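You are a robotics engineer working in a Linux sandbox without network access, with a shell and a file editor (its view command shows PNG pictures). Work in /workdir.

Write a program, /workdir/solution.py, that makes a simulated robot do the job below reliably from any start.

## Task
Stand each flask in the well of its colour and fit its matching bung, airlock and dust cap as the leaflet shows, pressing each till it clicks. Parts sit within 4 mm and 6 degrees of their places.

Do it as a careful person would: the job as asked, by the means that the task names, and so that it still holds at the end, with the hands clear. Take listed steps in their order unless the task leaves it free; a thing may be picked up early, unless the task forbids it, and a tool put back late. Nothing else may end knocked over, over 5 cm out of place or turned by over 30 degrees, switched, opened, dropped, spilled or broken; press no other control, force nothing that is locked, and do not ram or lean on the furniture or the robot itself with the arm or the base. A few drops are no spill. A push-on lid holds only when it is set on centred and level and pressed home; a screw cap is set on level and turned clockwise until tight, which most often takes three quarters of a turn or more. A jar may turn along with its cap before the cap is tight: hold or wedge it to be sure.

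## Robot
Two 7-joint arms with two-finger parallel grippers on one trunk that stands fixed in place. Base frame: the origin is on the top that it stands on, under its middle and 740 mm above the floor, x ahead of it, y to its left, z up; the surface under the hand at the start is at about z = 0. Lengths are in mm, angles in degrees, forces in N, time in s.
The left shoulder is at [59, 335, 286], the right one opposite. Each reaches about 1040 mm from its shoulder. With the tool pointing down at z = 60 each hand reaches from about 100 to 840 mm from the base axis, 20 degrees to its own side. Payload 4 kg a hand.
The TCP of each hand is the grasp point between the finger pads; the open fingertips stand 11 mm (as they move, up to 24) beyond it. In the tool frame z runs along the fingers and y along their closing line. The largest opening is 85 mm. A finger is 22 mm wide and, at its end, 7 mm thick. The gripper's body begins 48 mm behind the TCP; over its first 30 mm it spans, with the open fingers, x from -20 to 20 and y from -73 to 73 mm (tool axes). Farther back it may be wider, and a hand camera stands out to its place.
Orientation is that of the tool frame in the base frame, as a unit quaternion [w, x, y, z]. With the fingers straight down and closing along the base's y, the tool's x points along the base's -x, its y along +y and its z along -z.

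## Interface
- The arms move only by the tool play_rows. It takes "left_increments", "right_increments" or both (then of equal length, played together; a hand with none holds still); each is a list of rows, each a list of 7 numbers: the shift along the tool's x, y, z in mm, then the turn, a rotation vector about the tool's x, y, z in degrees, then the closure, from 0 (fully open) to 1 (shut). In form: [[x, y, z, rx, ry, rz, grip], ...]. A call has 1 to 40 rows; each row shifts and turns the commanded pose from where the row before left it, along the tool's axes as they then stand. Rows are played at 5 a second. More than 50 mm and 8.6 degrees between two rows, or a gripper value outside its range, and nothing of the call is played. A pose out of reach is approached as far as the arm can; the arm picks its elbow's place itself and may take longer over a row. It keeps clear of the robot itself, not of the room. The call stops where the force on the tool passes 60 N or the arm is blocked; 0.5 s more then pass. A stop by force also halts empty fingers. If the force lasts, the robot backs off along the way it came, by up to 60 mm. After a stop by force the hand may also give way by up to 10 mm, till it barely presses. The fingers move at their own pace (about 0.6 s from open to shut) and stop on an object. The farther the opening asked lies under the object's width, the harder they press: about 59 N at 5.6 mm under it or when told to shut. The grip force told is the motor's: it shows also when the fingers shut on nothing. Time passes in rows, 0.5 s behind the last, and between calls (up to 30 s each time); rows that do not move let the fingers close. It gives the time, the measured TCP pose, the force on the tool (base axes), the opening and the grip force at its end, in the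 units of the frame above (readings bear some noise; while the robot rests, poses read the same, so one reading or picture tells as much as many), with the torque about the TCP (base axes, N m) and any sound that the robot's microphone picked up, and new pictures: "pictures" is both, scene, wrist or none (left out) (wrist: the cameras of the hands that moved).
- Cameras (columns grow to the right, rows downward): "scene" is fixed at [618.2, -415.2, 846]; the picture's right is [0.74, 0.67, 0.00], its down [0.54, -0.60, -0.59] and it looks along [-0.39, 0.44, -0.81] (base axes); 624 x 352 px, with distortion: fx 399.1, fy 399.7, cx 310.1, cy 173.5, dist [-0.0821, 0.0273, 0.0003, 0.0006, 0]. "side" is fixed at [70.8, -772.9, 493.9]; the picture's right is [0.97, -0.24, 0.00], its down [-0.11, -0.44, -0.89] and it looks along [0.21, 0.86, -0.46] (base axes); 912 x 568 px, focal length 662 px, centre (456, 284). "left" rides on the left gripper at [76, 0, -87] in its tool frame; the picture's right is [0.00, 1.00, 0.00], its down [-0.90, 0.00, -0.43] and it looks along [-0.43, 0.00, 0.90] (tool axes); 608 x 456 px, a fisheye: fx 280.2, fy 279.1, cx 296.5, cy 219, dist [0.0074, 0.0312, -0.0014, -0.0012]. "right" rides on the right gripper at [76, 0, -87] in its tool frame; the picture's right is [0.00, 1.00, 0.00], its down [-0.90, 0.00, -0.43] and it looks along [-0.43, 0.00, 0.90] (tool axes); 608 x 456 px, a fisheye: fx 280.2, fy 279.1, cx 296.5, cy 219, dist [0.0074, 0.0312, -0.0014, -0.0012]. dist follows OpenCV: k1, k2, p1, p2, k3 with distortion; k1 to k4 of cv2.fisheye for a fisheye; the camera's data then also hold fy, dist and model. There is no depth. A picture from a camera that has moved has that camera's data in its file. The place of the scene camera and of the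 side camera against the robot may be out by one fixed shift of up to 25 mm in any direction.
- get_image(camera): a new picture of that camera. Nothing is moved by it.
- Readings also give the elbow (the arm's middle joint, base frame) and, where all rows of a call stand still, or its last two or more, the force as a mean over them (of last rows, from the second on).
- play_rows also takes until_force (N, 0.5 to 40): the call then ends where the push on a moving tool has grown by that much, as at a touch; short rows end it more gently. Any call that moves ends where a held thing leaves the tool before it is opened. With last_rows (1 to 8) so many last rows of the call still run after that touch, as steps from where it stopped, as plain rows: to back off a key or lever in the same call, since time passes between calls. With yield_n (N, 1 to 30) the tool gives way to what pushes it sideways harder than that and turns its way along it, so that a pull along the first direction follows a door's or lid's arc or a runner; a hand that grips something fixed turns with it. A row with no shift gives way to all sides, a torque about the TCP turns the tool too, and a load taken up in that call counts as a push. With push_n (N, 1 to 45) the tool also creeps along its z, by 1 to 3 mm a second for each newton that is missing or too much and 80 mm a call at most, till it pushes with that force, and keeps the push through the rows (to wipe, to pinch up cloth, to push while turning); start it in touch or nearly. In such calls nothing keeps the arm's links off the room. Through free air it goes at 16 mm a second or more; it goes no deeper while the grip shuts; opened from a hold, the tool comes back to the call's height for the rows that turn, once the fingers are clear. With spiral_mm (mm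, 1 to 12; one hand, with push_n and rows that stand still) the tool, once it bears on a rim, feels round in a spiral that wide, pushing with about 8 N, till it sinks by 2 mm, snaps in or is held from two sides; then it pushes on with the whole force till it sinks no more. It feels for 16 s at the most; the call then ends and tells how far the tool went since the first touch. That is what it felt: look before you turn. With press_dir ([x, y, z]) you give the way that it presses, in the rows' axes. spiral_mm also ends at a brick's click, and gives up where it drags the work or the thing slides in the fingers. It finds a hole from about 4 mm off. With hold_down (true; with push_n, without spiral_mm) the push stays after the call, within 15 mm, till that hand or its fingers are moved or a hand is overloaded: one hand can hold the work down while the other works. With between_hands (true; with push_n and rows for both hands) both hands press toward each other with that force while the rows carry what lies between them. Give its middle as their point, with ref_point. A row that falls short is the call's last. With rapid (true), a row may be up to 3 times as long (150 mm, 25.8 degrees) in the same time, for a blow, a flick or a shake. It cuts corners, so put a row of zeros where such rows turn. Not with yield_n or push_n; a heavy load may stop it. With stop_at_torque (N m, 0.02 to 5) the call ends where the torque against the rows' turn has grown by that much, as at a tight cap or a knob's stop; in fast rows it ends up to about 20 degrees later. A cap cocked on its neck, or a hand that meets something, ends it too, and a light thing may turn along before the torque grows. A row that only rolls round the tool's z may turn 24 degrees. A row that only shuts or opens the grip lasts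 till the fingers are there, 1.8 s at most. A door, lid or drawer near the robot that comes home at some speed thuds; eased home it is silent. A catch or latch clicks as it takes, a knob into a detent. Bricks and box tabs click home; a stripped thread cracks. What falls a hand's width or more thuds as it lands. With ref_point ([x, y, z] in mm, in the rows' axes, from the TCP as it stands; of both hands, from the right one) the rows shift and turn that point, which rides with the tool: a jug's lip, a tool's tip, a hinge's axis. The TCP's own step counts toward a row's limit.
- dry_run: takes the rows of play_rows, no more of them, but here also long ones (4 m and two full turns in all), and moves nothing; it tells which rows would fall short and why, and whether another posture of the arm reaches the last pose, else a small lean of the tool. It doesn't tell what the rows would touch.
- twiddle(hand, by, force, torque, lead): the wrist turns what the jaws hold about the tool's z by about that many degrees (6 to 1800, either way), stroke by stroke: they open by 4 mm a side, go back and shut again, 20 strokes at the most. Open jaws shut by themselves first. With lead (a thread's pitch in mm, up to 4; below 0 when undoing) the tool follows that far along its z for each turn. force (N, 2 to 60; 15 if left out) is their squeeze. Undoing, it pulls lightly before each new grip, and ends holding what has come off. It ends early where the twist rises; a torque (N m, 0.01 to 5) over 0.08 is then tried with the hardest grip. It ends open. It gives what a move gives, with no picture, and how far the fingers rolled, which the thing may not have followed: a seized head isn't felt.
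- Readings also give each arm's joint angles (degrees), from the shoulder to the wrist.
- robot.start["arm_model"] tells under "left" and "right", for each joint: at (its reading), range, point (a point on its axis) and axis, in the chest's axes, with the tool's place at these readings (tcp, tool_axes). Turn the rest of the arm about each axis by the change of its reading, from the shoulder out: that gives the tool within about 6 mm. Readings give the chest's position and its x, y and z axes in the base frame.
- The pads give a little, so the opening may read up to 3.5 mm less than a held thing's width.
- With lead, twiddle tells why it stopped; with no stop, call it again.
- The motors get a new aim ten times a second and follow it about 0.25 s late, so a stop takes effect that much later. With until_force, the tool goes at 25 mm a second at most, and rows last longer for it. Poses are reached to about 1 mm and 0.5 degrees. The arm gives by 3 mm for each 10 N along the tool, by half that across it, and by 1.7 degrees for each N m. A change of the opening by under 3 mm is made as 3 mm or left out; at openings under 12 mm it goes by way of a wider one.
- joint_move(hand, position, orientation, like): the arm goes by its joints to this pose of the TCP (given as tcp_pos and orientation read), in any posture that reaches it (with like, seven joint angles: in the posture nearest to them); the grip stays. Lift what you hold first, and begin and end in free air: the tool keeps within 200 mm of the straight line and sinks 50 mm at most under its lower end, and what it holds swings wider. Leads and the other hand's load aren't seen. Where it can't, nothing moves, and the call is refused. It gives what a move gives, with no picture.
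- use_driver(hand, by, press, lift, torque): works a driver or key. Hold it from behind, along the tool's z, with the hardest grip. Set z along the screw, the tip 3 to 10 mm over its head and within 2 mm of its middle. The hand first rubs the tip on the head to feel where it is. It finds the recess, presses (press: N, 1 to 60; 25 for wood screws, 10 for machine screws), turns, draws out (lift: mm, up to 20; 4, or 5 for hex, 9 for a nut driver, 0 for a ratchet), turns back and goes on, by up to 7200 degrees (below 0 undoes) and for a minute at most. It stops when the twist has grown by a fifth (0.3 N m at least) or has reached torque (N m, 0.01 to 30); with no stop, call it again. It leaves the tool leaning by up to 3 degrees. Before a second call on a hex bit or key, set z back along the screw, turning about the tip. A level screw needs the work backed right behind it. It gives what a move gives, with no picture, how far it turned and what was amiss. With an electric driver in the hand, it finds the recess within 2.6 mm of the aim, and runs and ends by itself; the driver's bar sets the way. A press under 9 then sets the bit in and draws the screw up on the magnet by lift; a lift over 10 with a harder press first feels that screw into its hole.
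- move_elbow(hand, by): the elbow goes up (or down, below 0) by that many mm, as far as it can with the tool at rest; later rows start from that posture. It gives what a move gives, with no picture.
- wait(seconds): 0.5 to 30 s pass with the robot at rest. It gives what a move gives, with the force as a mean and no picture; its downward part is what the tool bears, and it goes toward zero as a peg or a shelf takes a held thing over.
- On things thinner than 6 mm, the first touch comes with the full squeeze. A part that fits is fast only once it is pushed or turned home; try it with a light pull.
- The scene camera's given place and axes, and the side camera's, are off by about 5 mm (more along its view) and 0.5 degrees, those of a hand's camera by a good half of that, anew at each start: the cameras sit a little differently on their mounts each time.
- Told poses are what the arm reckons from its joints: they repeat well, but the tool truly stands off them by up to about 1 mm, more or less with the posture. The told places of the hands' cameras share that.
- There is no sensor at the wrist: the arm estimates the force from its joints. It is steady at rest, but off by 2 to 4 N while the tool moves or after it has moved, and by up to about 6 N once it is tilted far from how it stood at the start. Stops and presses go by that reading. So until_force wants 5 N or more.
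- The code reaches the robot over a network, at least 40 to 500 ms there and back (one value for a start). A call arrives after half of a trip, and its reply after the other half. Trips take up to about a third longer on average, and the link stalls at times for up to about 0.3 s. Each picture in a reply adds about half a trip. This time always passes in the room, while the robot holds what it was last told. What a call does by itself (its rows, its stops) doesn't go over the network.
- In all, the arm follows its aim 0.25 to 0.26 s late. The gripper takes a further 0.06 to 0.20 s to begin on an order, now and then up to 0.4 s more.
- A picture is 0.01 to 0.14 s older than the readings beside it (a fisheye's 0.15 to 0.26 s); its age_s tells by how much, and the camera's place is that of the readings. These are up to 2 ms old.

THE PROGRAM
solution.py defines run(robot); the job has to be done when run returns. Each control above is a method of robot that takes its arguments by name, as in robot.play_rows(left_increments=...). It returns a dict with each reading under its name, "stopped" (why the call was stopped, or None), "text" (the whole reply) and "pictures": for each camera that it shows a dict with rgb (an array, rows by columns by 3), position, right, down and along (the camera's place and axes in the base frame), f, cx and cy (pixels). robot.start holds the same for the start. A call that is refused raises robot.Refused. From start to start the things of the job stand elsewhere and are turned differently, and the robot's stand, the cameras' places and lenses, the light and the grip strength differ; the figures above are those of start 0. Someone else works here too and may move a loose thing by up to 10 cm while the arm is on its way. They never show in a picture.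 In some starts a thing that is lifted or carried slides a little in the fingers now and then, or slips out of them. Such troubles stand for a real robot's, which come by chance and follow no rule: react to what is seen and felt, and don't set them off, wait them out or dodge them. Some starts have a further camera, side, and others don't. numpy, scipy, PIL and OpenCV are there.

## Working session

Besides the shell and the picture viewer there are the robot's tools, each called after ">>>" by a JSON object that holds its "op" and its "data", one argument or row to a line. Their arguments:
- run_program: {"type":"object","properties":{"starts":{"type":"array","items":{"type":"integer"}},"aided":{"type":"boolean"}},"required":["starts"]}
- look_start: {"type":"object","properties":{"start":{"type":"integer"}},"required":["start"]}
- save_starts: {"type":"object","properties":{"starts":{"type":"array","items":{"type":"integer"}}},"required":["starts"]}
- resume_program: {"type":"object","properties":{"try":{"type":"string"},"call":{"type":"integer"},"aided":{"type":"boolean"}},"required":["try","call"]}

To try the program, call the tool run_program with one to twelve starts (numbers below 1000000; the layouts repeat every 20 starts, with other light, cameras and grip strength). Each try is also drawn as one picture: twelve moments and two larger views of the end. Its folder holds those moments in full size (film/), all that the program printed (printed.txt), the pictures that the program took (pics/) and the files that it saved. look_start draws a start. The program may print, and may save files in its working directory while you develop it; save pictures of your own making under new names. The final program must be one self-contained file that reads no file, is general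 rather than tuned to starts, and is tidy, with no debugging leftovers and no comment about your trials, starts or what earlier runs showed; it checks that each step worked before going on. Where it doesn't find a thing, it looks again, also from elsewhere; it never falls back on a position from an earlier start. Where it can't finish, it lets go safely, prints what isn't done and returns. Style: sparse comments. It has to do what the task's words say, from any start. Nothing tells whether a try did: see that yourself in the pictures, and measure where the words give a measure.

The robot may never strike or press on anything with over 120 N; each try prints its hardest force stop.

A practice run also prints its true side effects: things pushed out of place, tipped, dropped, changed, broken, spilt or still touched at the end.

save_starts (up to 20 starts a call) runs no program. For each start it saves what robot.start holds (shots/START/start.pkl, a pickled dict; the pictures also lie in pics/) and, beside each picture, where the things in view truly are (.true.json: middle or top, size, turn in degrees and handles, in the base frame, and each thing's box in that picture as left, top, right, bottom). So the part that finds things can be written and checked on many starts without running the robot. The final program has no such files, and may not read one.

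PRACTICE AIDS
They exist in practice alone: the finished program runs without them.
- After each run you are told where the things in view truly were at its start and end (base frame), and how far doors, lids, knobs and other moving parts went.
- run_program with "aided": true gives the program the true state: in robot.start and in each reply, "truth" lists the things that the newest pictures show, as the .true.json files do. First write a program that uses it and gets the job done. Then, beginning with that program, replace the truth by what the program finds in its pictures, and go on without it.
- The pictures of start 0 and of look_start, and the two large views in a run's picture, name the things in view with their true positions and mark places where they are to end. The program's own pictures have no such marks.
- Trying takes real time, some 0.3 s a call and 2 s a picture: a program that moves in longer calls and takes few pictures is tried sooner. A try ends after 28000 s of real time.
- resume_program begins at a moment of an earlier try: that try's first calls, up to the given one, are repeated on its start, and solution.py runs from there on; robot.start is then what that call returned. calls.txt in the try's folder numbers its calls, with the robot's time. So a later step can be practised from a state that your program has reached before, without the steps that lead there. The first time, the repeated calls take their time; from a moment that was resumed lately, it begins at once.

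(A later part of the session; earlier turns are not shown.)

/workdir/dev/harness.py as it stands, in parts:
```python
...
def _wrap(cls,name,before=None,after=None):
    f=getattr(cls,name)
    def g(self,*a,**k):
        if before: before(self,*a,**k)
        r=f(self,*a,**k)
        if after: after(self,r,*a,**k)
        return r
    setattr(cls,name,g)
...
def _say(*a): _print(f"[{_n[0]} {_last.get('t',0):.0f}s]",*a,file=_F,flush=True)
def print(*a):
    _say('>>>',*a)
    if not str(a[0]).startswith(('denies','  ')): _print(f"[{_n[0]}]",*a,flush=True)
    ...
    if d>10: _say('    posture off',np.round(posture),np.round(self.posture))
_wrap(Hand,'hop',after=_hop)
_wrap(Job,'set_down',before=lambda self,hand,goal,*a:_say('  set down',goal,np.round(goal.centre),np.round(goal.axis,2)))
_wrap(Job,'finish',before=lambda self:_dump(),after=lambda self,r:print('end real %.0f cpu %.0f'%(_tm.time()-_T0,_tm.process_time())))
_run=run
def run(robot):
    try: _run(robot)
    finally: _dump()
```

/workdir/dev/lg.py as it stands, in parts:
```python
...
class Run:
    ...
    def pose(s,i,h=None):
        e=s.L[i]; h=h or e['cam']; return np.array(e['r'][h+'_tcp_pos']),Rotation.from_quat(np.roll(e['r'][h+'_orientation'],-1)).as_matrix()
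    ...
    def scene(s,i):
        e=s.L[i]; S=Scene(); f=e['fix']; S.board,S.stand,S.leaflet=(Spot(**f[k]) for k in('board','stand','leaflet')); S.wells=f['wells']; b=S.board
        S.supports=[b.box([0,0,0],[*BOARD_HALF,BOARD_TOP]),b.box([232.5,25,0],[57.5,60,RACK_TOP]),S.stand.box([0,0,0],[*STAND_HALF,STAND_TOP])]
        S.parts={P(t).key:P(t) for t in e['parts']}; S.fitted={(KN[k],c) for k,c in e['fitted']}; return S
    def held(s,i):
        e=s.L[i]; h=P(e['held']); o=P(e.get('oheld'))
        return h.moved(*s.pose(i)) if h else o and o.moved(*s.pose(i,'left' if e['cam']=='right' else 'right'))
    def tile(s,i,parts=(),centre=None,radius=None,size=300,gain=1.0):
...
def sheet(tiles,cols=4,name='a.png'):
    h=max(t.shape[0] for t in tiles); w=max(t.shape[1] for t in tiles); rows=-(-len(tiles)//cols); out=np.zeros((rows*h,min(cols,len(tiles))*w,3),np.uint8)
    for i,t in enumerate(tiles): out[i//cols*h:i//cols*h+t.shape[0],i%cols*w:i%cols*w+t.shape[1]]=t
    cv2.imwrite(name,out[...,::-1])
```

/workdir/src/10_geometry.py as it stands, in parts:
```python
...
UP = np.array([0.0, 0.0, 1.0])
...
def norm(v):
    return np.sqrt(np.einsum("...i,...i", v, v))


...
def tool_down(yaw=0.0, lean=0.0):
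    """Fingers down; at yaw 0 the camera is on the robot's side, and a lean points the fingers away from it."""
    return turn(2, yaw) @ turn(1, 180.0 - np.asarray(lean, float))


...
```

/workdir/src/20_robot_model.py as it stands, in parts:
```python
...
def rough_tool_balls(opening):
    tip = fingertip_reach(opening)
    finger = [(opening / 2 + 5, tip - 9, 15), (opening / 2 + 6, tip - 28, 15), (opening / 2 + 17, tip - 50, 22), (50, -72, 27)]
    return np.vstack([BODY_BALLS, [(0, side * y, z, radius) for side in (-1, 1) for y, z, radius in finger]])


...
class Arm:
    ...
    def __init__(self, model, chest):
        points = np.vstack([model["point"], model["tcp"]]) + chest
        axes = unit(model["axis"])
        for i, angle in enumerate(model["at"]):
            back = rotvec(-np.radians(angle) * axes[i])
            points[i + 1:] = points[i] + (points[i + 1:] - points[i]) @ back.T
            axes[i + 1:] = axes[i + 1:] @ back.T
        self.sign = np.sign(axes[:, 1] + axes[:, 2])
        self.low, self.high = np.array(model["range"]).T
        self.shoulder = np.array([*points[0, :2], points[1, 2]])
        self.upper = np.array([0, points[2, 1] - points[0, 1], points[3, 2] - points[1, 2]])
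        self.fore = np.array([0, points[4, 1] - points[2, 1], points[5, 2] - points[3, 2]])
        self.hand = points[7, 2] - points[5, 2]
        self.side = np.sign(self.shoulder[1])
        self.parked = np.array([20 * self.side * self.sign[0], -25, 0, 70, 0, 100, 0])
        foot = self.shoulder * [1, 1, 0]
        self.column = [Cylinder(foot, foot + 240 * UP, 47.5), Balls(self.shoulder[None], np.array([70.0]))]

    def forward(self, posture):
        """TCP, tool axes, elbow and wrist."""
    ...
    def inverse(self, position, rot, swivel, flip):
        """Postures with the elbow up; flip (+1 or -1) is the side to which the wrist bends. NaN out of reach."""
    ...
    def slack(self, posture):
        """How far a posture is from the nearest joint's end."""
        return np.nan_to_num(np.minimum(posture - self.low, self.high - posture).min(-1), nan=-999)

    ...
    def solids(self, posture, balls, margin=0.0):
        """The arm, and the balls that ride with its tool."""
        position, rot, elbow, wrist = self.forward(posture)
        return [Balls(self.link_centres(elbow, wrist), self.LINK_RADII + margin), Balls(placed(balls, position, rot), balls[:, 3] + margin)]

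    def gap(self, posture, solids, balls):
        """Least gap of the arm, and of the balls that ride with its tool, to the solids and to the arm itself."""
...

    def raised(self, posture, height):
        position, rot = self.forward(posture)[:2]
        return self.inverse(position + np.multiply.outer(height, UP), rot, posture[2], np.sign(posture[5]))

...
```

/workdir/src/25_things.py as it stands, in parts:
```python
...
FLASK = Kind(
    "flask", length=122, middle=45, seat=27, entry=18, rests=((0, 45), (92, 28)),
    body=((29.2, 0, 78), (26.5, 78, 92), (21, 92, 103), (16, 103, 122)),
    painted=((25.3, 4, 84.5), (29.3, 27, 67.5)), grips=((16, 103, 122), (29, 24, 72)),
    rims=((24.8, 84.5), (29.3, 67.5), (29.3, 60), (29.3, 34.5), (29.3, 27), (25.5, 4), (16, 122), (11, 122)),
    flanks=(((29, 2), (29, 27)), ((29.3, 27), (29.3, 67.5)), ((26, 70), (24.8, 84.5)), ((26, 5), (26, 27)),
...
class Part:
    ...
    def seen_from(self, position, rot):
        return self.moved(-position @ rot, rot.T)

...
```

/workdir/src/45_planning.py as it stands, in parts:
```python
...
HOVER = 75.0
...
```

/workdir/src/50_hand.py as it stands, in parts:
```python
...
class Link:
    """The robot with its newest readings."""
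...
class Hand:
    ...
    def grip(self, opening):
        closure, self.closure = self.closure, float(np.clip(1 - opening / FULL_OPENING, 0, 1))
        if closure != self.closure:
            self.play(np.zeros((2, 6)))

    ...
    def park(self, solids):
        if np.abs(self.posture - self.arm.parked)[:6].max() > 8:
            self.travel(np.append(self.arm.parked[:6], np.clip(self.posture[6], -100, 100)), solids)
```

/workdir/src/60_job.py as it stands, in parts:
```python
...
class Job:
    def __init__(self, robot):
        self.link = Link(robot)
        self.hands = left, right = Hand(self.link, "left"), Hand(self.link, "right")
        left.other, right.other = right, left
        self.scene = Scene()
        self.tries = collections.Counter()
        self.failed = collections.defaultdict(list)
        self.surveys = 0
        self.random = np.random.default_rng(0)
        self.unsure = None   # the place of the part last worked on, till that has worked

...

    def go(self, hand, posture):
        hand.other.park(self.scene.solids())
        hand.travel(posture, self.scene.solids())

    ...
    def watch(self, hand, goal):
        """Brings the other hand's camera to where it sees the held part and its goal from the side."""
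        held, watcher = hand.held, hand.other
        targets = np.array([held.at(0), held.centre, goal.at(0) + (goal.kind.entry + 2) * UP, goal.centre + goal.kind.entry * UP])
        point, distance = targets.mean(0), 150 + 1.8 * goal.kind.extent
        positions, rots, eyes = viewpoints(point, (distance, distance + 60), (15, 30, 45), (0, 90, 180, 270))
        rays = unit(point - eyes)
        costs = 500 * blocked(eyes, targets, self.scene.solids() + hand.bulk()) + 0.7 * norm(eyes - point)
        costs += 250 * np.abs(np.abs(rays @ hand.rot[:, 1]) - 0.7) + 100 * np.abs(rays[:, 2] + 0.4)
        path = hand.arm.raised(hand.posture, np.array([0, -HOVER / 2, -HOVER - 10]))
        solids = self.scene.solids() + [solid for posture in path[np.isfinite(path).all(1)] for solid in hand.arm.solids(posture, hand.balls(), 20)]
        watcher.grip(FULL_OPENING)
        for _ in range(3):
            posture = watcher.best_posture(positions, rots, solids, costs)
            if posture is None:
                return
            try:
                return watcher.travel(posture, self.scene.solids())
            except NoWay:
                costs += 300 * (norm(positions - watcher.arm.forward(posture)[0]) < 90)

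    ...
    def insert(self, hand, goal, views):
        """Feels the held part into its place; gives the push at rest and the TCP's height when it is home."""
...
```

>>> {"op": "run_program", "data": {
  "starts": [26,39,23,25,21,28],
  "aided": true
}}

```text
start 26: the program ran to its end; ended at 892 s after 516 calls; force stops 0; side effects: none; picture: runs/020_start26/film.png
truly, at the start (base frame, mm): slate flask stand middle [340.0, 10.0, 27.0], turned -90.0 degrees; ginger flask middle [231.0, 314.0, 70.0], turned 56.0 degrees; nettle flask middle [390.0, 306.0, 70.0], turned -54.0 degrees; bramble flask middle [337.0, 208.0, 70.0], turned 170.0 degrees; rubber bung middle [73.0, -210.0, 14.0], turned -156.0 degrees; airlock middle [484.0, -18.0, 15.0], turned -27.0 degrees; dust cap middle [127.0, -83.0, 7.0], turned 18.0 degrees; rubber bung middle [240.0, 185.0, 23.0], turned -54.0 degrees; airlock middle [418.0, -295.0, 24.0], turned 95.0 degrees; dust cap middle [240.0, -270.0, 16.0], turned -123.0 degrees; rubber bung middle [158.0, 59.0, 14.0], turned 31.0 degrees; airlock middle [330.0, -317.0, 15.0], turned 158.0 degrees; dust cap middle [258.0, -69.0, 16.0], turned 178.0 degrees; airlock leaflet middle [615.0, 46.0, 133.0], turned -94.0 degrees; airlock parts board middle [305.0, 10.0, 13.0], turned -90.0 degrees; teal t-shirt middle [308.0, -539.0, 35.0], its own corners (two of the hem, then the upper outer ends) [[333.0, -599.0, 1.0], [286.0, -548.0, 1.0], [319.0, -433.0, 1.0], [348.0, -515.0, 1.0]], the middle of its top edge [330.0, -523.0, 77.0], 17% lying open
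truly, at the end (base frame, mm): slate flask stand middle [340.0, 10.0, 27.0], turned -90.0 degrees; ginger flask middle [341.0, 98.0, 88.0], turned 11.0 degrees; nettle flask middle [341.0, 10.0, 88.0], turned -112.0 degrees; bramble flask middle [339.0, -78.0, 88.0], turned 146.0 degrees; rubber bung middle [341.0, 98.0, 151.0], turned -163.0 degrees; airlock middle [341.0, 98.0, 178.0], turned -99.0 degrees; dust cap middle [341.0, 98.0, 206.0], turned 56.0 degrees; rubber bung middle [341.0, 10.0, 151.0], turned -60.0 degrees; airlock middle [341.0, 10.0, 178.0], turned -71.0 degrees; dust cap middle [341.0, 10.0, 206.0], turned -117.0 degrees; rubber bung middle [339.0, -78.0, 151.0], turned -15.0 degrees; airlock middle [339.0, -78.0, 178.0], turned 7.0 degrees; dust cap middle [339.0, -78.0, 206.0], turned 173.0 degrees
[206] no clear way for the left arm; looking again
[512] All parts are fitted.
[512] end real 1156 cpu 56

start 39: the program ran to its end; ended at 1152 s after 559 calls; force stops 0; side effects: none; picture: runs/020_start39/film.png
truly, at the start (base frame, mm): slate flask stand middle [346.0, 121.0, 27.0], turned -91.0 degrees; ginger flask middle [254.0, 415.0, 70.0], turned -97.0 degrees; nettle flask middle [223.0, 240.0, 70.0], turned 60.0 degrees; bramble flask middle [403.0, 324.0, 70.0], turned -35.0 degrees; rubber bung middle [208.0, 68.0, 23.0], turned -101.0 degrees; airlock middle [354.0, -36.0, 37.0], turned -170.0 degrees; dust cap middle [220.0, -57.0, 16.0], turned -91.0 degrees; rubber bung middle [303.0, 325.0, 23.0], turned 100.0 degrees; airlock middle [428.0, -139.0, 24.0], turned 178.0 degrees; dust cap middle [227.0, 150.0, 16.0], turned 162.0 degrees; rubber bung middle [190.0, 320.0, 23.0], turned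 -24.0 degrees; airlock middle [353.0, -225.0, 15.0], turned -95.0 degrees; dust cap middle [106.0, 60.0, 7.0], turned 29.0 degrees; airlock leaflet middle [607.0, 62.0, 133.0], turned -93.0 degrees; airlock parts board middle [311.0, 121.0, 13.0], turned -91.0 degrees
truly, at the end (base frame, mm): slate flask stand middle [346.0, 121.0, 27.0], turned -91.0 degrees; ginger flask middle [348.0, 209.0, 88.0], turned 172.0 degrees; nettle flask middle [347.0, 122.0, 88.0], turned 53.0 degrees; bramble flask middle [346.0, 34.0, 88.0], turned -56.0 degrees; rubber bung middle [348.0, 209.0, 151.0], turned -59.0 degrees; airlock middle [348.0, 209.0, 178.0], turned -180.0 degrees; dust cap middle [348.0, 209.0, 206.0], turned -24.0 degrees; rubber bung middle [347.0, 122.0, 151.0], turned 83.0 degrees; airlock middle [347.0, 122.0, 178.0], turned -172.0 degrees; dust cap middle [347.0, 122.0, 206.0], turned 162.0 degrees; rubber bung middle [346.0, 34.0, 151.0], turned -28.0 degrees; airlock middle [346.0, 34.0, 178.0], turned -108.0 degrees; dust cap middle [346.0, 34.0, 206.0], turned 29.0 degrees
[382] the yellow airlock is not where it was; looking again
[559] All parts are fitted.
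[559] end real 1418 cpu 81

start 23: the program ran to its end; ended at 718 s after 370 calls; force stops 0; side effects: none; picture: runs/020_start23/film.png
truly, at the start (base frame, mm): slate flask stand middle [340.0, 10.0, 27.0], turned -90.0 degrees; ginger flask middle [289.0, 315.0, 70.0], turned 134.0 degrees; nettle flask middle [86.0, 248.0, 27.0], turned 87.0 degrees; bramble flask middle [390.0, 199.0, 70.0], turned -112.0 degrees; rubber bung middle [232.0, -58.0, 23.0], turned -76.0 degrees; airlock middle [475.0, -165.0, 15.0], turned -21.0 degrees; dust cap middle [144.0, -102.0, 7.0], turned -127.0 degrees; rubber bung middle [177.0, 1.0, 23.0], turned -170.0 degrees; airlock middle [412.0, -220.0, 24.0], turned -8.0 degrees; dust cap middle [214.0, -274.0, 16.0], turned -117.0 degrees; rubber bung middle [256.0, 156.0, 23.0], turned -71.0 degrees; airlock middle [400.0, -294.0, 24.0], turned 84.0 degrees; dust cap middle [56.0, -193.0, 7.0], turned -179.0 degrees; airlock leaflet middle [635.0, 28.0, 133.0], turned -86.0 degrees; teal t-shirt middle [308.0, -539.0, 35.0], its own corners (two of the hem, then the upper outer ends) [[333.0, -599.0, 1.0], [286.0, -548.0, 1.0], [319.0, -433.0, 1.0], [348.0, -515.0, 1.0]], the middle of its top edge [330.0, -523.0, 77.0], 17% lying open; airlock parts board middle [305.0, 10.0, 13.0], turned -90.0 degrees
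truly, at the end (base frame, mm): slate flask stand middle [340.0, 10.0, 27.0], turned -90.0 degrees; ginger flask middle [341.0, 97.0, 88.0], turned 72.0 degrees; nettle flask middle [15.0, 201.0, 27.0], turned 97.0 degrees; bramble flask middle [341.0, -78.0, 88.0], turned -132.0 degrees; rubber bung middle [232.0, -58.0, 23.0], turned -76.0 degrees; airlock middle [475.0, -165.0, 15.0], turned -21.0 degrees; dust cap middle [144.0, -102.0, 7.0], turned -127.0 degrees; rubber bung middle [177.0, 1.0, 23.0], turned -170.0 degrees; airlock middle [412.0, -220.0, 24.0], turned -9.0 degrees; dust cap middle [214.0, -274.0, 16.0], turned -117.0 degrees; rubber bung middle [256.0, 156.0, 23.0], turned -71.0 degrees; airlock middle [400.0, -294.0, 24.0], turned 84.0 degrees; dust cap middle [56.0, -193.0, 7.0], turned -179.0 degrees
[56] the right arm was held up; looking again
[160] no clear way for the left arm; looking again
[167] no clear way for the left arm; looking again
[168] no clear way for the left arm; looking again
[205] no clear way for the right arm; looking again
[253] no clear way for the right arm; looking again
[265] no clear way for the left arm; looking again
[268] no clear way for the left arm; looking again
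[271] no clear way for the left arm; looking again
[307] no clear way for the left arm; looking again
[343] no clear way for the left arm; looking again
[349] no clear way for the left arm; looking again
[350] no clear way for the left arm; looking again
[351] no clear way for the left arm; looking again
[352] no clear way for the left arm; looking again
[352] no clear way for the left arm; looking again
[352] no clear way for the left arm; looking again
[352] no clear way for the left arm; looking again
[352] no clear way for the left arm; looking again
[352] no clear way for the left arm; looking again
[352] no clear way for the left arm; looking again
[352] no clear way for the left arm; looking again
[352] no clear way for the left arm; looking again
[352] no clear way for the left arm; looking again
[352] no clear way for the left arm; looking again
[352] no clear way for the left arm; looking again
[352] no clear way for the left arm; looking again
[352] no clear way for the left arm; looking again
[352] no clear way for the left arm; looking again
[352] no clear way for the left arm; looking again
[352] no clear way for the left arm; looking again
[352] no clear way for the left arm; looking again
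[352] no clear way for the left arm; looking again
[352] no clear way for the left arm; looking again
[352] no clear way for the left arm; looking again
[352] no clear way for the left arm; looking again
[352] no clear way for the left arm; looking again
[352] no clear way for the left arm; looking again
[352] no clear way for the left arm; looking again
[352] no clear way for the left arm; looking again
[352] no clear way for the left arm; looking again
[352] no clear way for the left arm; looking again
[352] no clear way for the left arm; looking again
[352] no clear way for the left arm; looking again
[352] no clear way for the left arm; looking again
[352] Not done: green flask, yellow bung, green bung, red bung, yellow airlock, green airlock, red airlock, yellow dust cap, green dust cap, red dust cap
[352] end real 768 cpu 71

start 25: the program ran to its end; ended at 1133 s after 602 calls; force stops 0; side effects: none; picture: runs/020_start25/film.png
truly, at the start (base frame, mm): slate flask stand middle [340.0, 10.0, 27.0], turned -90.0 degrees; ginger flask middle [334.0, 302.0, 70.0], turned 78.0 degrees; nettle flask middle [190.0, 234.0, 70.0], turned 108.0 degrees; bramble flask middle [510.0, 156.0, 53.0], turned 93.0 degrees; rubber bung middle [224.0, -75.0, 23.0], turned -123.0 degrees; airlock middle [497.0, -107.0, 15.0], turned 30.0 degrees; dust cap middle [149.0, -39.0, 7.0], turned -44.0 degrees; rubber bung middle [238.0, 39.0, 23.0], turned -36.0 degrees; airlock middle [243.0, -303.0, 24.0], turned -43.0 degrees; dust cap middle [217.0, -240.0, 16.0], turned -90.0 degrees; rubber bung middle [161.0, 146.0, 14.0], turned 19.0 degrees; airlock middle [209.0, -311.0, 21.0], turned -17.0 degrees; dust cap middle [135.0, -165.0,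 7.0], turned 151.0 degrees; airlock leaflet middle [624.0, 114.0, 133.0], turned -98.0 degrees; teal t-shirt middle [308.0, -539.0, 35.0], its own corners (two of the hem, then the upper outer ends) [[333.0, -599.0, 1.0], [286.0, -548.0, 1.0], [319.0, -433.0, 1.0], [348.0, -515.0, 1.0]], the middle of its top edge [330.0, -523.0, 77.0], 17% lying open; airlock parts board middle [305.0, 10.0, 13.0], turned -90.0 degrees
truly, at the end (base frame, mm): slate flask stand middle [340.0, 10.0, 27.0], turned -90.0 degrees; ginger flask middle [340.0, 97.0, 88.0], turned 40.0 degrees; nettle flask middle [341.0, 10.0, 88.0], turned 60.0 degrees; bramble flask middle [341.0, -78.0, 88.0], turned 110.0 degrees; rubber bung middle [340.0, 97.0, 151.0], turned -120.0 degrees; airlock middle [340.0, 97.0, 178.0], turned 126.0 degrees; dust cap middle [340.0, 97.0, 206.0], turned -16.0 degrees; rubber bung middle [341.0, 10.0, 151.0], turned -60.0 degrees; airlock middle [341.0, 10.0, 178.0], turned -48.0 degrees; dust cap middle [341.0, 10.0, 206.0], turned -95.0 degrees; rubber bung middle [341.0, -78.0, 151.0], turned 166.0 degrees; airlock middle [341.0, -78.0, 178.0], turned 91.0 degrees; dust cap middle [341.0, -78.0, 206.0], turned -165.0 degrees
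[46] the red flask is not where it was; looking again
[181] no clear way for the right arm; looking again
[597] All parts are fitted.
[597] end real 1399 cpu 60

start 21: the program ran to its end; ended at 1032 s after 544 calls; force stops 0; side effects: none; picture: runs/020_start21/film.png
truly, at the start (base frame, mm): slate flask stand middle [389.0, 9.0, 27.0], turned -73.0 degrees; ginger flask middle [319.0, 275.0, 70.0], turned 85.0 degrees; nettle flask middle [212.0, 191.0, 70.0], turned -70.0 degrees; bramble flask middle [498.0, 212.0, 58.0], turned 80.0 degrees; rubber bung middle [121.0, -182.0, 14.0], turned -55.0 degrees; airlock middle [437.0, -188.0, 24.0], turned -61.0 degrees; dust cap middle [193.0, -97.0, 16.0], turned 77.0 degrees; rubber bung middle [246.0, 34.0, 23.0], turned -9.0 degrees; airlock middle [330.0, -255.0, 40.0], turned -90.0 degrees; dust cap middle [180.0, -266.0, 16.0], turned 31.0 degrees; rubber bung middle [211.0, 284.0, 23.0], turned 55.0 degrees; airlock middle [308.0, -383.0, 15.0], turned 86.0 degrees; dust cap middle [119.0, -31.0, 7.0], turned -132.0 degrees; airlock leaflet middle [622.0, 72.0, 133.0], turned -83.0 degrees; airlock parts board middle [305.0, 10.0, 13.0], turned -90.0 degrees; teal t-shirt middle [309.0, -539.0, 35.0], its own corners (two of the hem, then the upper outer ends) [[333.0, -599.0, 1.0], [286.0, -548.0, 1.0], [320.0, -433.0, 1.0], [348.0, -514.0, 1.0]], the middle of its top edge [330.0, -523.0, 77.0], 17% lying open
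truly, at the end (base frame, mm): slate flask stand middle [390.0, 8.0, 27.0], turned -73.0 degrees; ginger flask middle [364.0, 92.0, 88.0], turned 54.0 degrees; nettle flask middle [390.0, 8.0, 88.0], turned -73.0 degrees; bramble flask middle [414.0, -76.0, 88.0], turned -40.0 degrees; rubber bung middle [364.0, 92.0, 151.0], turned 0.0 degrees; airlock middle [364.0, 92.0, 178.0], turned 49.0 degrees; dust cap middle [364.0, 92.0, 206.0], turned 148.0 degrees; rubber bung middle [390.0, 8.0, 151.0], turned -15.0 degrees; airlock middle [390.0, 8.0, 178.0], turned -95.0 degrees; dust cap middle [390.0, 8.0, 206.0], turned 81.0 degrees; rubber bung middle [414.0, -76.0, 151.0], turned 43.0 degrees; airlock middle [414.0, -76.0, 178.0], turned 116.0 degrees; dust cap middle [414.0, -76.0, 206.0], turned -58.0 degrees
[544] All parts are fitted.
[544] end real 1304 cpu 54

start 28: the program ran to its end; ended at 937 s after 524 calls; force stops 0; side effects: none; picture: runs/020_start28/film.png
truly, at the start (base frame, mm): slate flask stand middle [340.0, 10.0, 27.0], turned -90.0 degrees; ginger flask middle [412.0, 303.0, 70.0], turned 34.0 degrees; nettle flask middle [178.0, 298.0, 70.0], turned 64.0 degrees; bramble flask middle [325.0, 199.0, 70.0], turned 83.0 degrees; rubber bung middle [106.0, -55.0, 14.0], turned -61.0 degrees; airlock middle [420.0, -48.0, 24.0], turned -83.0 degrees; dust cap middle [201.0, -215.0, 16.0], turned 114.0 degrees; rubber bung middle [149.0, 15.0, 15.0], turned -87.0 degrees; airlock middle [526.0, -230.0, 15.0], turned 178.0 degrees; dust cap middle [257.0, -304.0, 15.0], turned -158.0 degrees; rubber bung middle [224.0, 123.0, 23.0], turned -142.0 degrees; airlock middle [412.0, -282.0, 24.0], turned 93.0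 degrees; dust cap middle [204.0, -104.0, 16.0], turned -54.0 degrees; airlock leaflet middle [597.0, 123.0, 133.0], turned -91.0 degrees; teal t-shirt middle [308.0, -539.0, 35.0], its own corners (two of the hem, then the upper outer ends) [[333.0, -599.0, 1.0], [286.0, -548.0, 1.0], [319.0, -433.0, 1.0], [348.0, -515.0, 1.0]], the middle of its top edge [330.0, -523.0, 77.0], 17% lying open; airlock parts board middle [305.0, 10.0, 13.0], turned -90.0 degrees
truly, at the end (base frame, mm): slate flask stand middle [340.0, 10.0, 27.0], turned -90.0 degrees; ginger flask middle [341.0, 97.0, 88.0], turned 19.0 degrees; nettle flask middle [341.0, 9.0, 88.0], turned 18.0 degrees; bramble flask middle [340.0, -78.0, 88.0], turned 45.0 degrees; rubber bung middle [341.0, 97.0, 151.0], turned 19.0 degrees; airlock middle [341.0, 97.0, 178.0], turned 46.0 degrees; dust cap middle [341.0, 97.0, 206.0], turned 154.0 degrees; rubber bung middle [341.0, 9.0, 151.0], turned 40.0 degrees; airlock middle [341.0, 9.0, 178.0], turned -60.0 degrees; dust cap middle [341.0, 9.0, 206.0], turned -156.0 degrees; rubber bung middle [340.0, -78.0, 151.0], turned -160.0 degrees; airlock middle [340.0, -78.0, 178.0], turned -66.0 degrees; dust cap middle [340.0, -78.0, 206.0], turned -32.0 degrees
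[522] All parts are fitted.
[522] end real 1203 cpu 53
```

```bash
cd /workdir && cat > dev/stats.py <<'EOF'
"""python3 dev/stats.py runprefix...: digest of dbg.txt files"""
import sys,glob,re,numpy as np,collections
H=collections.defaultdict(list); I=collections.defaultdict(list); LW=collections.defaultdict(list); PR=collections.defaultdict(list); SC=collections.defaultdict(list)
vec=lambda s:np.array(s.split(),float)
for pre in sys.argv[1:]:
  for f in sorted(glob.glob(f'/workdir/runs/{pre}*/dbg.txt')):
    kind=None; tag=f.split('/')[-2]; first=True; prev=''
    for l in open(f):
        m=re.search(r'inspect \w+ ([a-z ]+) #(\d+) .*t(\d+) err \[(.*)\] t(\d+)',l)
        if m:
            e=vec(m[4]); I[m[1]].append([*e,int(m[3])-int(m[5])])
            if np.abs(e).max()>2.5 or abs(int(m[3])-int(m[5]))>7: print(tag,l.strip()[:130])
        m=re.search(r'inspect \w+ ([a-z ]+) #',l)
        if m: kind=m[1]; SC[kind].append(float(prev.split()[-1]) if 'seed' in prev else np.nan)
        m=re.search(r'held #.* t(\d+) err \[(.*)\] t(\d+) change \[(.*)\] ([\d.]+) deg',l)
        if m:
            e=vec(m[2]); H[kind].append([*e,int(m[1])-int(m[3])])
            if np.abs(e).max()>2.7 or abs(int(m[1])-int(m[3]))>3 or np.abs(vec(m[4])).max()>3.5 or float(m[5])>6: print(tag,kind,l.strip()[:140])
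        m=re.search(r'lower (\w+) to \[(.*?)\]',l)
        if m:
            LW[kind].append(vec(m[2])[2])
            if vec(m[2])[2]>3.5: print(tag,kind,l.strip())
        m=re.search(r'press (\w+) peak (-?\d+) at \[(.*?)\]',l)
        if m:
            PR[kind].append([float(m[2]),vec(m[3])[2]])
            if m[1]=='False': print(tag,kind,l.strip())
        if ' ! ' in l or 'set down' in l: print(tag,kind,l.strip()[:170])
        prev=l
np.set_printoptions(precision=1,suppress=True)
for k in H: print(f'{k:9} inspect sd',np.sqrt(np.mean(np.square(I[k]),0)),'score>=',np.nanmin(SC[k]),'held mean',np.mean(H[k],0),'sd',np.std(H[k],0),'touch',np.percentile(LW[k],[0,50,100]),'press',PR[k] and np.percentile(PR[k],[0,50,100],axis=0).T.ravel())
EOF
python3 dev/stats.py 020; tail -5 /tmp/mem.txt; sort -k4 -n /tmp/mem.txt | tail -1
```

```text
020_start21 bung [181 396s]     press False peak 35 at [ 1.2 -0.9 -4.5] w 30.8 47.1
020_start23 flask [161 337s]   set down green flask [324. 248.  54.] [0. 0. 1.]
020_start23 flask [206 425s]   set down green flask [324. 248.  54.] [0. 0. 1.]
020_start23 flask [254 525s]   set down green flask [324. 248.  54.] [0. 0. 1.]
020_start23 flask [308 629s]   set down green flask [324. 248.  54.] [0. 0. 1.]
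020_start23 flask [344 700s]   set down green flask [324. 248.  54.] [0. 0. 1.]
020_start25 [43 134s] inspect red flask #13 [492.7 142.6  65.2] t23 err [-17.3 -13.4  12.2] t60
020_start25 flask [115 262s]     lower True to [ 0.4 -0.5 15.1] F [-0.6 -1.4 -3. ]
020_start25 flask [121 268s]     lower True to [ 0.6  0.5 14.7] F [ 0.7 -1.  -1.4]
020_start25 flask [129 276s]     lower True to [ 1.8 -0.7 14.9] F [-0.8 -2.9 -4.1]
020_start25 dust cap [479 910s]   held #117 w37.0 f42.1 [340.6  97.2 281.4] t6 err [ 0.6 -0.8  0.4] t0 change [-0.5  0.3 -0.6] 6.2 deg flask at [-0.6  0.5]
020_start25 dust cap [486 926s]   held #119 w37.0 f41.8 [340.9  96.8 282.3] t2 err [-0.1 -1.2  1.3] t6 change [-0.3  0.1 -0.9] 2.5 deg flask at [-0.6  0.5]
020_start26 dust cap [402 720s]   held #102 w36.9 f57.2 [338.8  98.  280. ] t4 err [-1.2 -0.  -1. ] t0 change [-0.9  0.3  0.2] 3.7 deg flask at [0.8 1. ]
020_start28 flask [45 124s]   held #15 w30.7 f32.1 [339.7 -78.3 156. ] t1 err [-0.3 -0.3 -0. ] t0 change [-0.4 -0.   6.8] 0.8 deg
020_start28 airlock [274 506s]   held #71 w30.0 f31.3 [341.3 101.7 251.7] t1 err [ 1.3  3.7 -1.3] t1 change [ 0.9  0.9 -4.2] 1.1 deg flask at [ 1.5 -0. ]
020_start28 airlock [281 517s]   held #73 w29.5 f31.4 [339.2  96.9 253.3] t0 err [ 2.2  2.9 -1.7] t2 change [-0.4  0.3  1. ] 0.6 deg flask at [ 1.5 -0. ]
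020_start28 dust cap [448 816s]   held #109 w36.7 f37.0 [339.7  97.1 282.3] t4 err [-0.3 -0.9  0.3] t0 change [ 1.   0.5 -1.4] 3.5 deg flask at [ 1.5 -1. ]
020_start39 bung [256 549s]     press False peak 47 at [ 1.4  1.  -1.9] w 30.0 48.3
020_start39 [376 777s] inspect yellow airlock #88 [359.4 -25.8  23.7] t7 err [  4.4  10.2 -13.3] t31
020_start39 dust cap [490 1020s]   held #116 w37.2 f40.3 [345.4 120.8 280.9] t5 err [-0.6 -0.2 -1.1] t0 change [0.1 0.  0.1] 4.5 deg flask at [0.4 1.2]
020_start39 dust cap [528 1096s]   held #125 w37.2 f40.4 [343.6  32.2 280.9] t5 err [-0.4 -0.8 -0.1] t0 change [-0.1 -0.3 -0.5] 5.2 deg flask at [1.9 1.2]
flask     inspect sd [3.6 2.8 2.5 7.6] score>= 0.33 held mean [-0.2 -0.1  0.5  0.3] sd [0.5 0.4 0.4 0.7] touch [-126.     0.6   15.1] press []
bung      inspect sd [0.6 0.3 0.5 0.3] score>= 0.57 held mean [-0.  -0.3 -0.1  0.1] sd [0.5 0.4 0.5 0.9] touch [-0.8  1.2  2.3] press [20.  29.  47.  -4.5 -0.2 13.2]
airlock   inspect sd [1.3 2.6 3.4 6.1] score>= 0.45 held mean [ 0.2 -0.  -0.5 -0.2] sd [0.9 1.2 0.8 1.2] touch [-0.6  1.1  2.7] press [15.  23.  35.  -2.1 -0.1  1.2]
dust cap  inspect sd [0.5 0.5 0.5 0.5] score>= 0.55 held mean [-0.3 -0.4 -0.5  0.8] sd [0.5 0.8 0.7 2.2] touch [0.3 1.2 2.6] press [13.  17.  27.  -0.8 -0.2  0.7]
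22:09:28 Mem:            3984        1390        2435          13         385        2594  5.0 269972 python3.13  4.6 264128 python3.13  5.2 264084 python3.13 
22:11:28 Mem:            3984        1498        2331          13         381        2486  5.2 305912 python3.13  4.7 300556 python3.13  5.1 298680 python3.13 
22:13:28 Mem:            3984        1540        2292          13         378        2444  6.4 306220 python3.13  4.8 298888 python3.13  4.3 297684 python3.13 
22:15:28 Mem:            3984        1069        2724          13         419        2915  6.2 307668 python3.13  4.5 299828 python3.13  4.2 297900 python3.13 
22:17:28 Mem:            3984         828        3071          13         312        3155  5.9 313724 python3.13  4.3 281644 python3.13  0.1 16536 python3.13 
22:05:28 Mem:            3984        1769        2042          13         398        2215  5.4 303932 python3.13  5.2 303244 python3.13  4.8 301808 python3.13 
```

```bash
cd /workdir && grep -vE ">>>    |>>>       |denies|grasp sc|  aim" runs/020_start23/dbg.txt | cut -c1-160 | head -64
```

```text
[39 109s] >>>   fixtures [0.24 0.95 0.85]
[39 109s] stock 12 cpu 12
[51 150s] inspect green flask #13 [ 86.4 247.9  26.5] t92 err [ 0.4 -0.1 -0.5] t92
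[51 150s]   pick right w58 slant 75 tilt 34 open 74 cost 16.8
[56 164s] >>> the right arm was held up; looking again
[71 194s] stock 12 cpu 17
[75 200s] inspect red flask #19 [389.6 198.   70. ] t0 err [-0.4 -1.   0. ] t0
[75 200s]   pick left w32 slant 0 tilt 0 open 48 cost 8.7
[78 205s]   refined [389.7 198.3  70.2] t0 err [-0.3 -0.7  0.2] t0 [0.1 0.3 0.1]
[87 221s]   held #21 w31.2 f30.3 [341.1 -77.4 163.7] t0 err [0.1 0.6 0.7] t0 change [ 0.8 -0.8 -0.6] 0.4 deg 
[91 225s]   held #23 w31.2 f30.9 [339.2 -77.8 114.7] t0 err [ 0.2  0.2 -0.3] t0 change [-0.4  0.5  0.8] 0.6 deg 
[95 231s]     lower True to [0.5 0.1 0. ] F [0.2 0.8 3. ]
[96 232s]     lower True to [0.8 0.4 0. ] F [ 0.1  0.1 -2.7]
[107 248s] inspect yellow flask #28 [288.3 315.1  70.5] t0 err [-0.7  0.1  0.5] t0
[107 248s]   pick left w32 slant 0 tilt 0 open 48 cost 10.9
[110 252s]   refined [288.5 314.8  70.7] t0 err [-0.5 -0.2  0.7] t0 [ 0.2 -0.2  0.3]
[118 267s]   held #30 w31.2 f30.6 [339.4  97.1 162.8] t0 err [-0.6  0.1 -0.2] t0 change [ 0.4 -0.   0.8] 0.4 deg 
[123 272s]   held #32 w31.2 f30.6 [339.4  98.2 117.1] t1 err [-0.6  0.2  0.1] t0 change [ 0.   0.1 -0.2] 0.5 deg 
[128 279s]     lower True to [ 0.3 -0.6  0.2] F [-0.1 -0.7 -1.4]
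[129 280s]     lower True to [ 0.3 -0.5  0.2] F [ 0.1 -0.9 -1.7]
[142 301s] inspect green flask #38 [ 85.5 248.6  26.9] t92 err [-0.5  0.6 -0.1] t92
[142 301s]   pick left w32 slant -30 tilt 63 open 48 cost 27.5
[152 323s]   refined [ 85.6 248.3  26.9] t92 err [-0.4  0.3 -0.1] t92 [ 0.1 -0.2 -0. ]
[160 335s] >>> no clear way for the left arm; looking again
[161 337s]   set down green flask [324. 248.  54.] [0. 0. 1.]
[164 343s]     lower True to [-327.2  149.8  -39.1] F [ 1.3 -4.7 -3.7]
[167 347s] >>> no clear way for the left arm; looking again
[168 349s] >>> no clear way for the left arm; looking again
[182 378s] stock 12 cpu 28
[195 408s] inspect green flask #46 [ 13.7 204.   26.1] t92 err [-1.3 -1.  -0.9] t92
[195 408s]   pick right w58 slant 60 tilt 32 open 74 cost 10.8
[199 414s]     posture off [103.  50. -15.  79.  44.  72.  48.] [ 97.  52. -26.  79.  52.  77.  43.]
[199 414s]     posture off [103.  50. -15.  79.  44.  72.  48.] [ 97.  52. -26.  79.  52.  77.  43.]
[199 414s]     posture off [103.  50. -15.  79.  44.  72.  48.] [ 97.  52. -26.  79.  52.  77.  43.]
[201 415s]   refined [ 13.9 204.2  25.8] t92 err [-1.1 -0.8 -1.2] t92 [ 0.2  0.1 -0.3]
[205 423s] >>> no clear way for the right arm; looking again
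[206 425s]   set down green flask [324. 248.  54.] [0. 0. 1.]
[208 433s]     lower True to [-315.8  105.8 -126. ] F [ 0.1 -0.8  0.9]
[229 476s] stock 12 cpu 34
[244 508s] inspect green flask #54 [ 15.2 203.4  26.9] t92 err [-0.8 -0.6 -0.1] t92
[244 508s]   pick right w58 slant 60 tilt 32 open 74 cost 16.8
[248 515s]     posture off [102.  50. -15.  79.  44.  72.  47.] [ 97.  52. -26.  78.  51.  77.  43.]
[248 515s]     posture off [102.  50. -15.  79.  44.  72.  47.] [ 97.  52. -26.  78.  51.  77.  43.]
[248 515s]     posture off [102.  50. -15.  79.  44.  72.  47.] [ 97.  52. -26.  78.  51.  77.  43.]
[250 516s]   refined [ 15.3 203.8  26.4] t92 err [-0.7 -0.2 -0.6] t92 [ 0.1  0.5 -0.5]
[253 523s] >>> no clear way for the right arm; looking again
[254 525s]   set down green flask [324. 248.  54.] [0. 0. 1.]
[256 533s]     lower True to [-316.4  104.8 -124.6] F [ 0.8 -0.9  1.4]
[265 552s] >>> no clear way for the left arm; looking again
[268 555s] >>> no clear way for the left arm; looking again
[271 559s] >>> no clear way for the left arm; looking again
[286 584s] stock 12 cpu 44
[297 606s] inspect green flask #65 [ 14.9 203.3  27.2] t92 err [-1.1  0.3  0.2] t92
[297 606s]   pick left w58 slant 45 tilt 54 open 74 cost 18.9
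[303 619s]   refined [ 15.1 203.3  27.4] t92 err [-0.9  0.3  0.4] t92 [ 0.1 -0.   0.2]
[307 627s] >>> no clear way for the left arm; looking again
[308 629s]   set down green flask [324. 248.  54.] [0. 0. 1.]
[310 637s]     lower True to [-319.5   97.4 -116.8] F [ 0.3 -2.8 -3.5]
[324 657s] stock 12 cpu 50
[333 675s] inspect green flask #73 [ 15.  203.   26.7] t92 err [-1.   0.  -0.3] t92
[333 675s]   pick left w58 slant -45 tilt 54 open 74 cost 19.2
[339 690s]   refined [ 15.2 202.9  26.5] t92 err [-0.8 -0.1 -0.5] t92 [ 0.2 -0.1 -0.2]
[343 698s] >>> no clear way for the left arm; looking again
[344 700s]   set down green flask [324. 248.  54.] [0. 0. 1.]
```

```bash
cd /workdir && sed -n '52,58p;150,168p' runs/020_start23/calls.txt | tr '\n' ';'; cat > dev/t.py <<'EOF'
from lg import *
R=Run('020_start23')
sheet([R.tile(i,size=340) for i in (12,13,37,38,39,46)],3)
for i in (39,):
    e=R.L[i]; print(e['tag'],e['r']['left_joint angles'],e['r']['left_tcp_pos'])
EOF
OMP_NUM_THREADS=1 python3 dev/t.py
```

```text
52 155.2 s joint_move;53 158.6 s joint_move;54 160.6 s joint_move;55 162.2 s joint_move;56 164.2 s play_rows;57 164.9 s play_rows;58 167.5 s joint_move;150 321.9 s play_rows;151 323.3 s play_rows;152 323.3 s get_image;153 324.4 s play_rows;154 325.4 s play_rows;155 326.3 s play_rows;156 330.1 s play_rows;157 331.1 s play_rows;158 332.0 s play_rows;159 333.9 s play_rows;160 335.4 s play_rows;161 337.1 s play_rows;162 339.3 s play_rows;163 342.1 s play_rows;164 343.0 s play_rows;165 344.2 s play_rows;166 345.7 s play_rows;167 347.1 s play_rows;168 349.1 s play_rows;pick [147.7, 51.4, -19.2, 126.7, -158.2, -70.0, 2.4] [10.4, 246.4, 102.2]
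```

View /workdir/runs/020_start23/film.png

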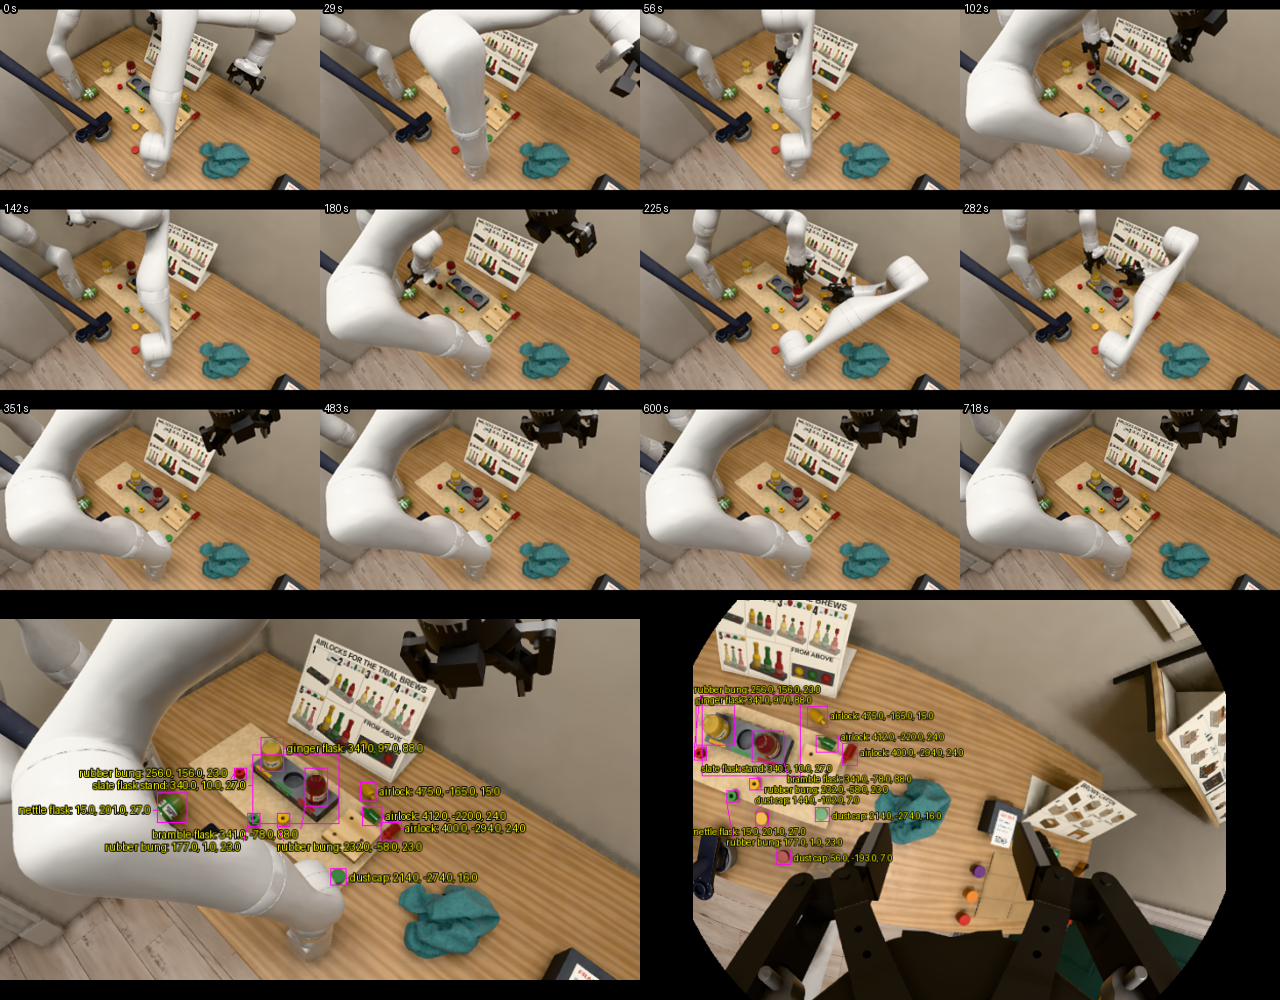

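```bash
cd /workdir && cat > dev/ed.py <<'EOF'
def sub(f,a,b,n=1):
    s=open(f).read(); assert s.count(a)>=1,(f,a); open(f,'w').write(s.replace(a,b) if n==0 else s.replace(a,b,n))
def cut(f,a,b,new):
    s=open(f).read(); i=s.index(a); j=s.index(b,i) if b else len(s); open(f,'w').write(s[:i]+new+s[j:])
EOF
python3 - <<'EOF'
import sys; sys.path.insert(0,'dev')
from ed import *
f='src/20_robot_model.py'
cut(f,'    def raised(self',None,'''    def shifted(self, posture, shifts):
        position, rot = self.forward(posture)[:2]
        return self.inverse(position + shifts, rot, posture[2], np.sign(posture[5]))

    def route(self, start, goal, solids, balls, margin=14.0):
        """Postures to pass on a clear way from start to goal, or None."""
        ends = self.gap(np.array([start, goal]), solids, balls)

        def clear(a, b):
            steps = np.linspace(a, b, int(np.abs(b - a).max() / 2) + 2)
            near_ends = [gap - 1 + 0.4 * np.abs(steps - end).max(-1) for gap, end in zip(ends, (start, goal))]
            needed = np.minimum(np.minimum(*near_ends), margin)
            return all((self.gap(steps[part], solids, balls) >= needed[part]).all()
                       for part in (slice(None, 0, -5), slice(None)))

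        def exits(end):
            return [[end]] + [[end, q] for q in self.shifted(end, np.outer((60, 130, 220), UP))
                              if self.slack(q) > 3 and np.abs(q - end).max() < 70 and clear(end, q)]

        def duration(path):
            return sum(np.abs(b - a).max() + 15 for a, b in zip(path, path[1:]))

        if clear(start, goal):
            return [goal]
        trees = exits(start), exits(goal)
        for out, back in sorted(itertools.product(*trees), key=lambda pair: duration(pair[0] + pair[1][::-1]))[1:]:
            if clear(out[-1], back[-1]):
                return out[1:] + back[::-1]
        path = self.join(trees, clear)
        if path is None:
            return None
        short, last = [], 0
        while last < len(path) - 1:
            last = next(i for i in range(len(path) - 1, last, -1) if i == last + 1 or clear(path[last], path[i]))
            short.append(path[last])
        return short

    def join(self, trees, clear):
        """Grows two trees of paths at random till they meet; gives the path from root to root, or None."""
        roots = np.array([tree[0][0] for tree in trees] + [[*self.parked[:4], *trees[0][0][0][4:]]])
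        spread, weights = np.array([35, 15, 30, 20, 50, 50, 40]), np.array([1, 1.2, 0.6, 1, 0.4, 0.5, 0.2])
        low, high = np.maximum(roots.min(0) - spread, self.low + 8), np.minimum(roots.max(0) + spread, self.high - 8)

        def nearest(tree, posture):
            return tree[norm((np.array([path[-1] for path in tree]) - posture) * weights).argmin()]

        for count in range(1500):
            grown, other = trees[count % 2], trees[1 - count % 2]
            aim = self.random.uniform(low, high)
            path = nearest(grown, aim)
            step = path[-1] + (aim - path[-1]) * min(1, self.random.uniform(8, 45) / norm((aim - path[-1]) * weights))
            if clear(path[-1], step):
                grown.append(path + [step])
                mate = nearest(other, step)
                if clear(step, mate[-1]):
                    return mate + grown[-1][::-1] if count % 2 else grown[-1] + mate[::-1]
        return None


''')
sub(f,'''        foot = self''','''        self.random = np.random.default_rng(0)
        foot = self''')
f='src/60_job.py'
sub(f,'hand.arm.raised(hand.posture, np.array([0, -HOVER / 2, -HOVER - 10]))','hand.arm.shifted(hand.posture, np.outer((0, -HOVER / 2, -HOVER - 10), UP))')
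sub(f,'''    def go(self, hand, posture):
        hand.other.park(self.scene.solids())
''','''    def make_room(self, hand):
        try:
            hand.other.park(self.scene.solids())
        except NoWay:
            hand.park(self.scene.solids())
            hand.other.park(self.scene.solids())

    def go(self, hand, posture):
        self.make_room(hand)
''')
sub(f,'''            hand.other.park(self.scene.solids())
            hand.grip(FULL''','''            self.make_room(hand)
            hand.grip(FULL''')
sub(f,'''        hand.other.park(self.scene.solids())
        hand.grip(FULL''','''        self.make_room(hand)
        hand.grip(FULL''')
f='dev/harness.py'
sub(f,"_wrap(Hand,'hop',after=_hop)","""_wrap(Hand,'hop',after=_hop)
_c0=Link.call
def _c1(self,control,**k):
    try: return _c0(self,control,**k)
    except Refusal as e:
        _say('   refused',str(e)[:260],np.round(k.get('like',0)),np.round(k.get('position',0))); raise
Link.call=_c1
_wrap(Arm,'route',before=lambda *a:_last.update(rt=_tm.process_time()),after=lambda self,r,a,b,*x:(r is None or len(r)>3 or _tm.process_time()-_last['rt']>1) and _say('   route',r and len(r),'%.1fs'%(_tm.process_time()-_last['rt']),np.round(a),np.round(b)))""")
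EOF
cat > dev/t.py <<'EOF'
from lg import *
import time
R=Run('020_start23')
for i in [i for i,e in enumerate(R.L) if e['tag']=='pick'][2:]:
    e=R.L[i]; h=e['cam']; arm=R.arms[h]; o=R.arms['left' if h=='right' else 'right']; S=R.scene(i); p=S.parts.pop((FLASK,'green'))
    q=np.array(e['r'][h+'_joint angles']); pos,rot=R.pose(i); held=p.seen_from(pos-75*UP,rot)
    balls=np.vstack([rough_tool_balls(58),held.balls()]); sol=S.solids()+o.column+o.solids(o.parked,rough_tool_balls(85))
    for flip in (1,-1):
        g=arm.inverse(np.array([340,10,230.]),tool_down(0,50),0,flip); t=time.time()
        if arm.slack(g)<0: continue
        r=arm.route(q,g,sol,balls); print(i,h,q,'gap',arm.gap(np.array([q,g]),sol,balls).round(),r and len(r),round(time.time()-t,1))
EOF
OMP_NUM_THREADS=1 python3 dev/t.py
```

```text
39 left [ 147.7   51.4  -19.2  126.7 -158.2  -70.     2.4] gap [-0. 25.] 7 0.7
39 left [ 147.7   51.4  -19.2  126.7 -158.2  -70.     2.4] gap [-0. 25.] 3 0.2
47 right [ 97.1  52.  -26.1  78.7  51.6  76.9  43.3] gap [27. 30.] 1 0.0
47 right [ 97.1  52.  -26.1  78.7  51.6  76.9  43.3] gap [27. 30.] 2 0.1
55 right [ 97.1  52.1 -25.8  78.5  51.   77.   43. ] gap [27. 30.] 1 0.0
55 right [ 97.1  52.1 -25.8  78.5  51.   77.   43. ] gap [27. 30.] 4 0.2
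66 left [143.   41.8  10.7 123.4   9.6  67.4  50.3] gap [30. 30.] 3 0.7
66 left [143.   41.8  10.7 123.4   9.6  67.4  50.3] gap [30. 30.] 4 0.5
74 left [ 144.8   42.2   13.5  123.3    8.4   67.2 -127.7] gap [30. 30.] 3 0.2
74 left [ 144.8   42.2   13.5  123.3    8.4   67.2 -127.7] gap [30. 30.] 3 1.2
```

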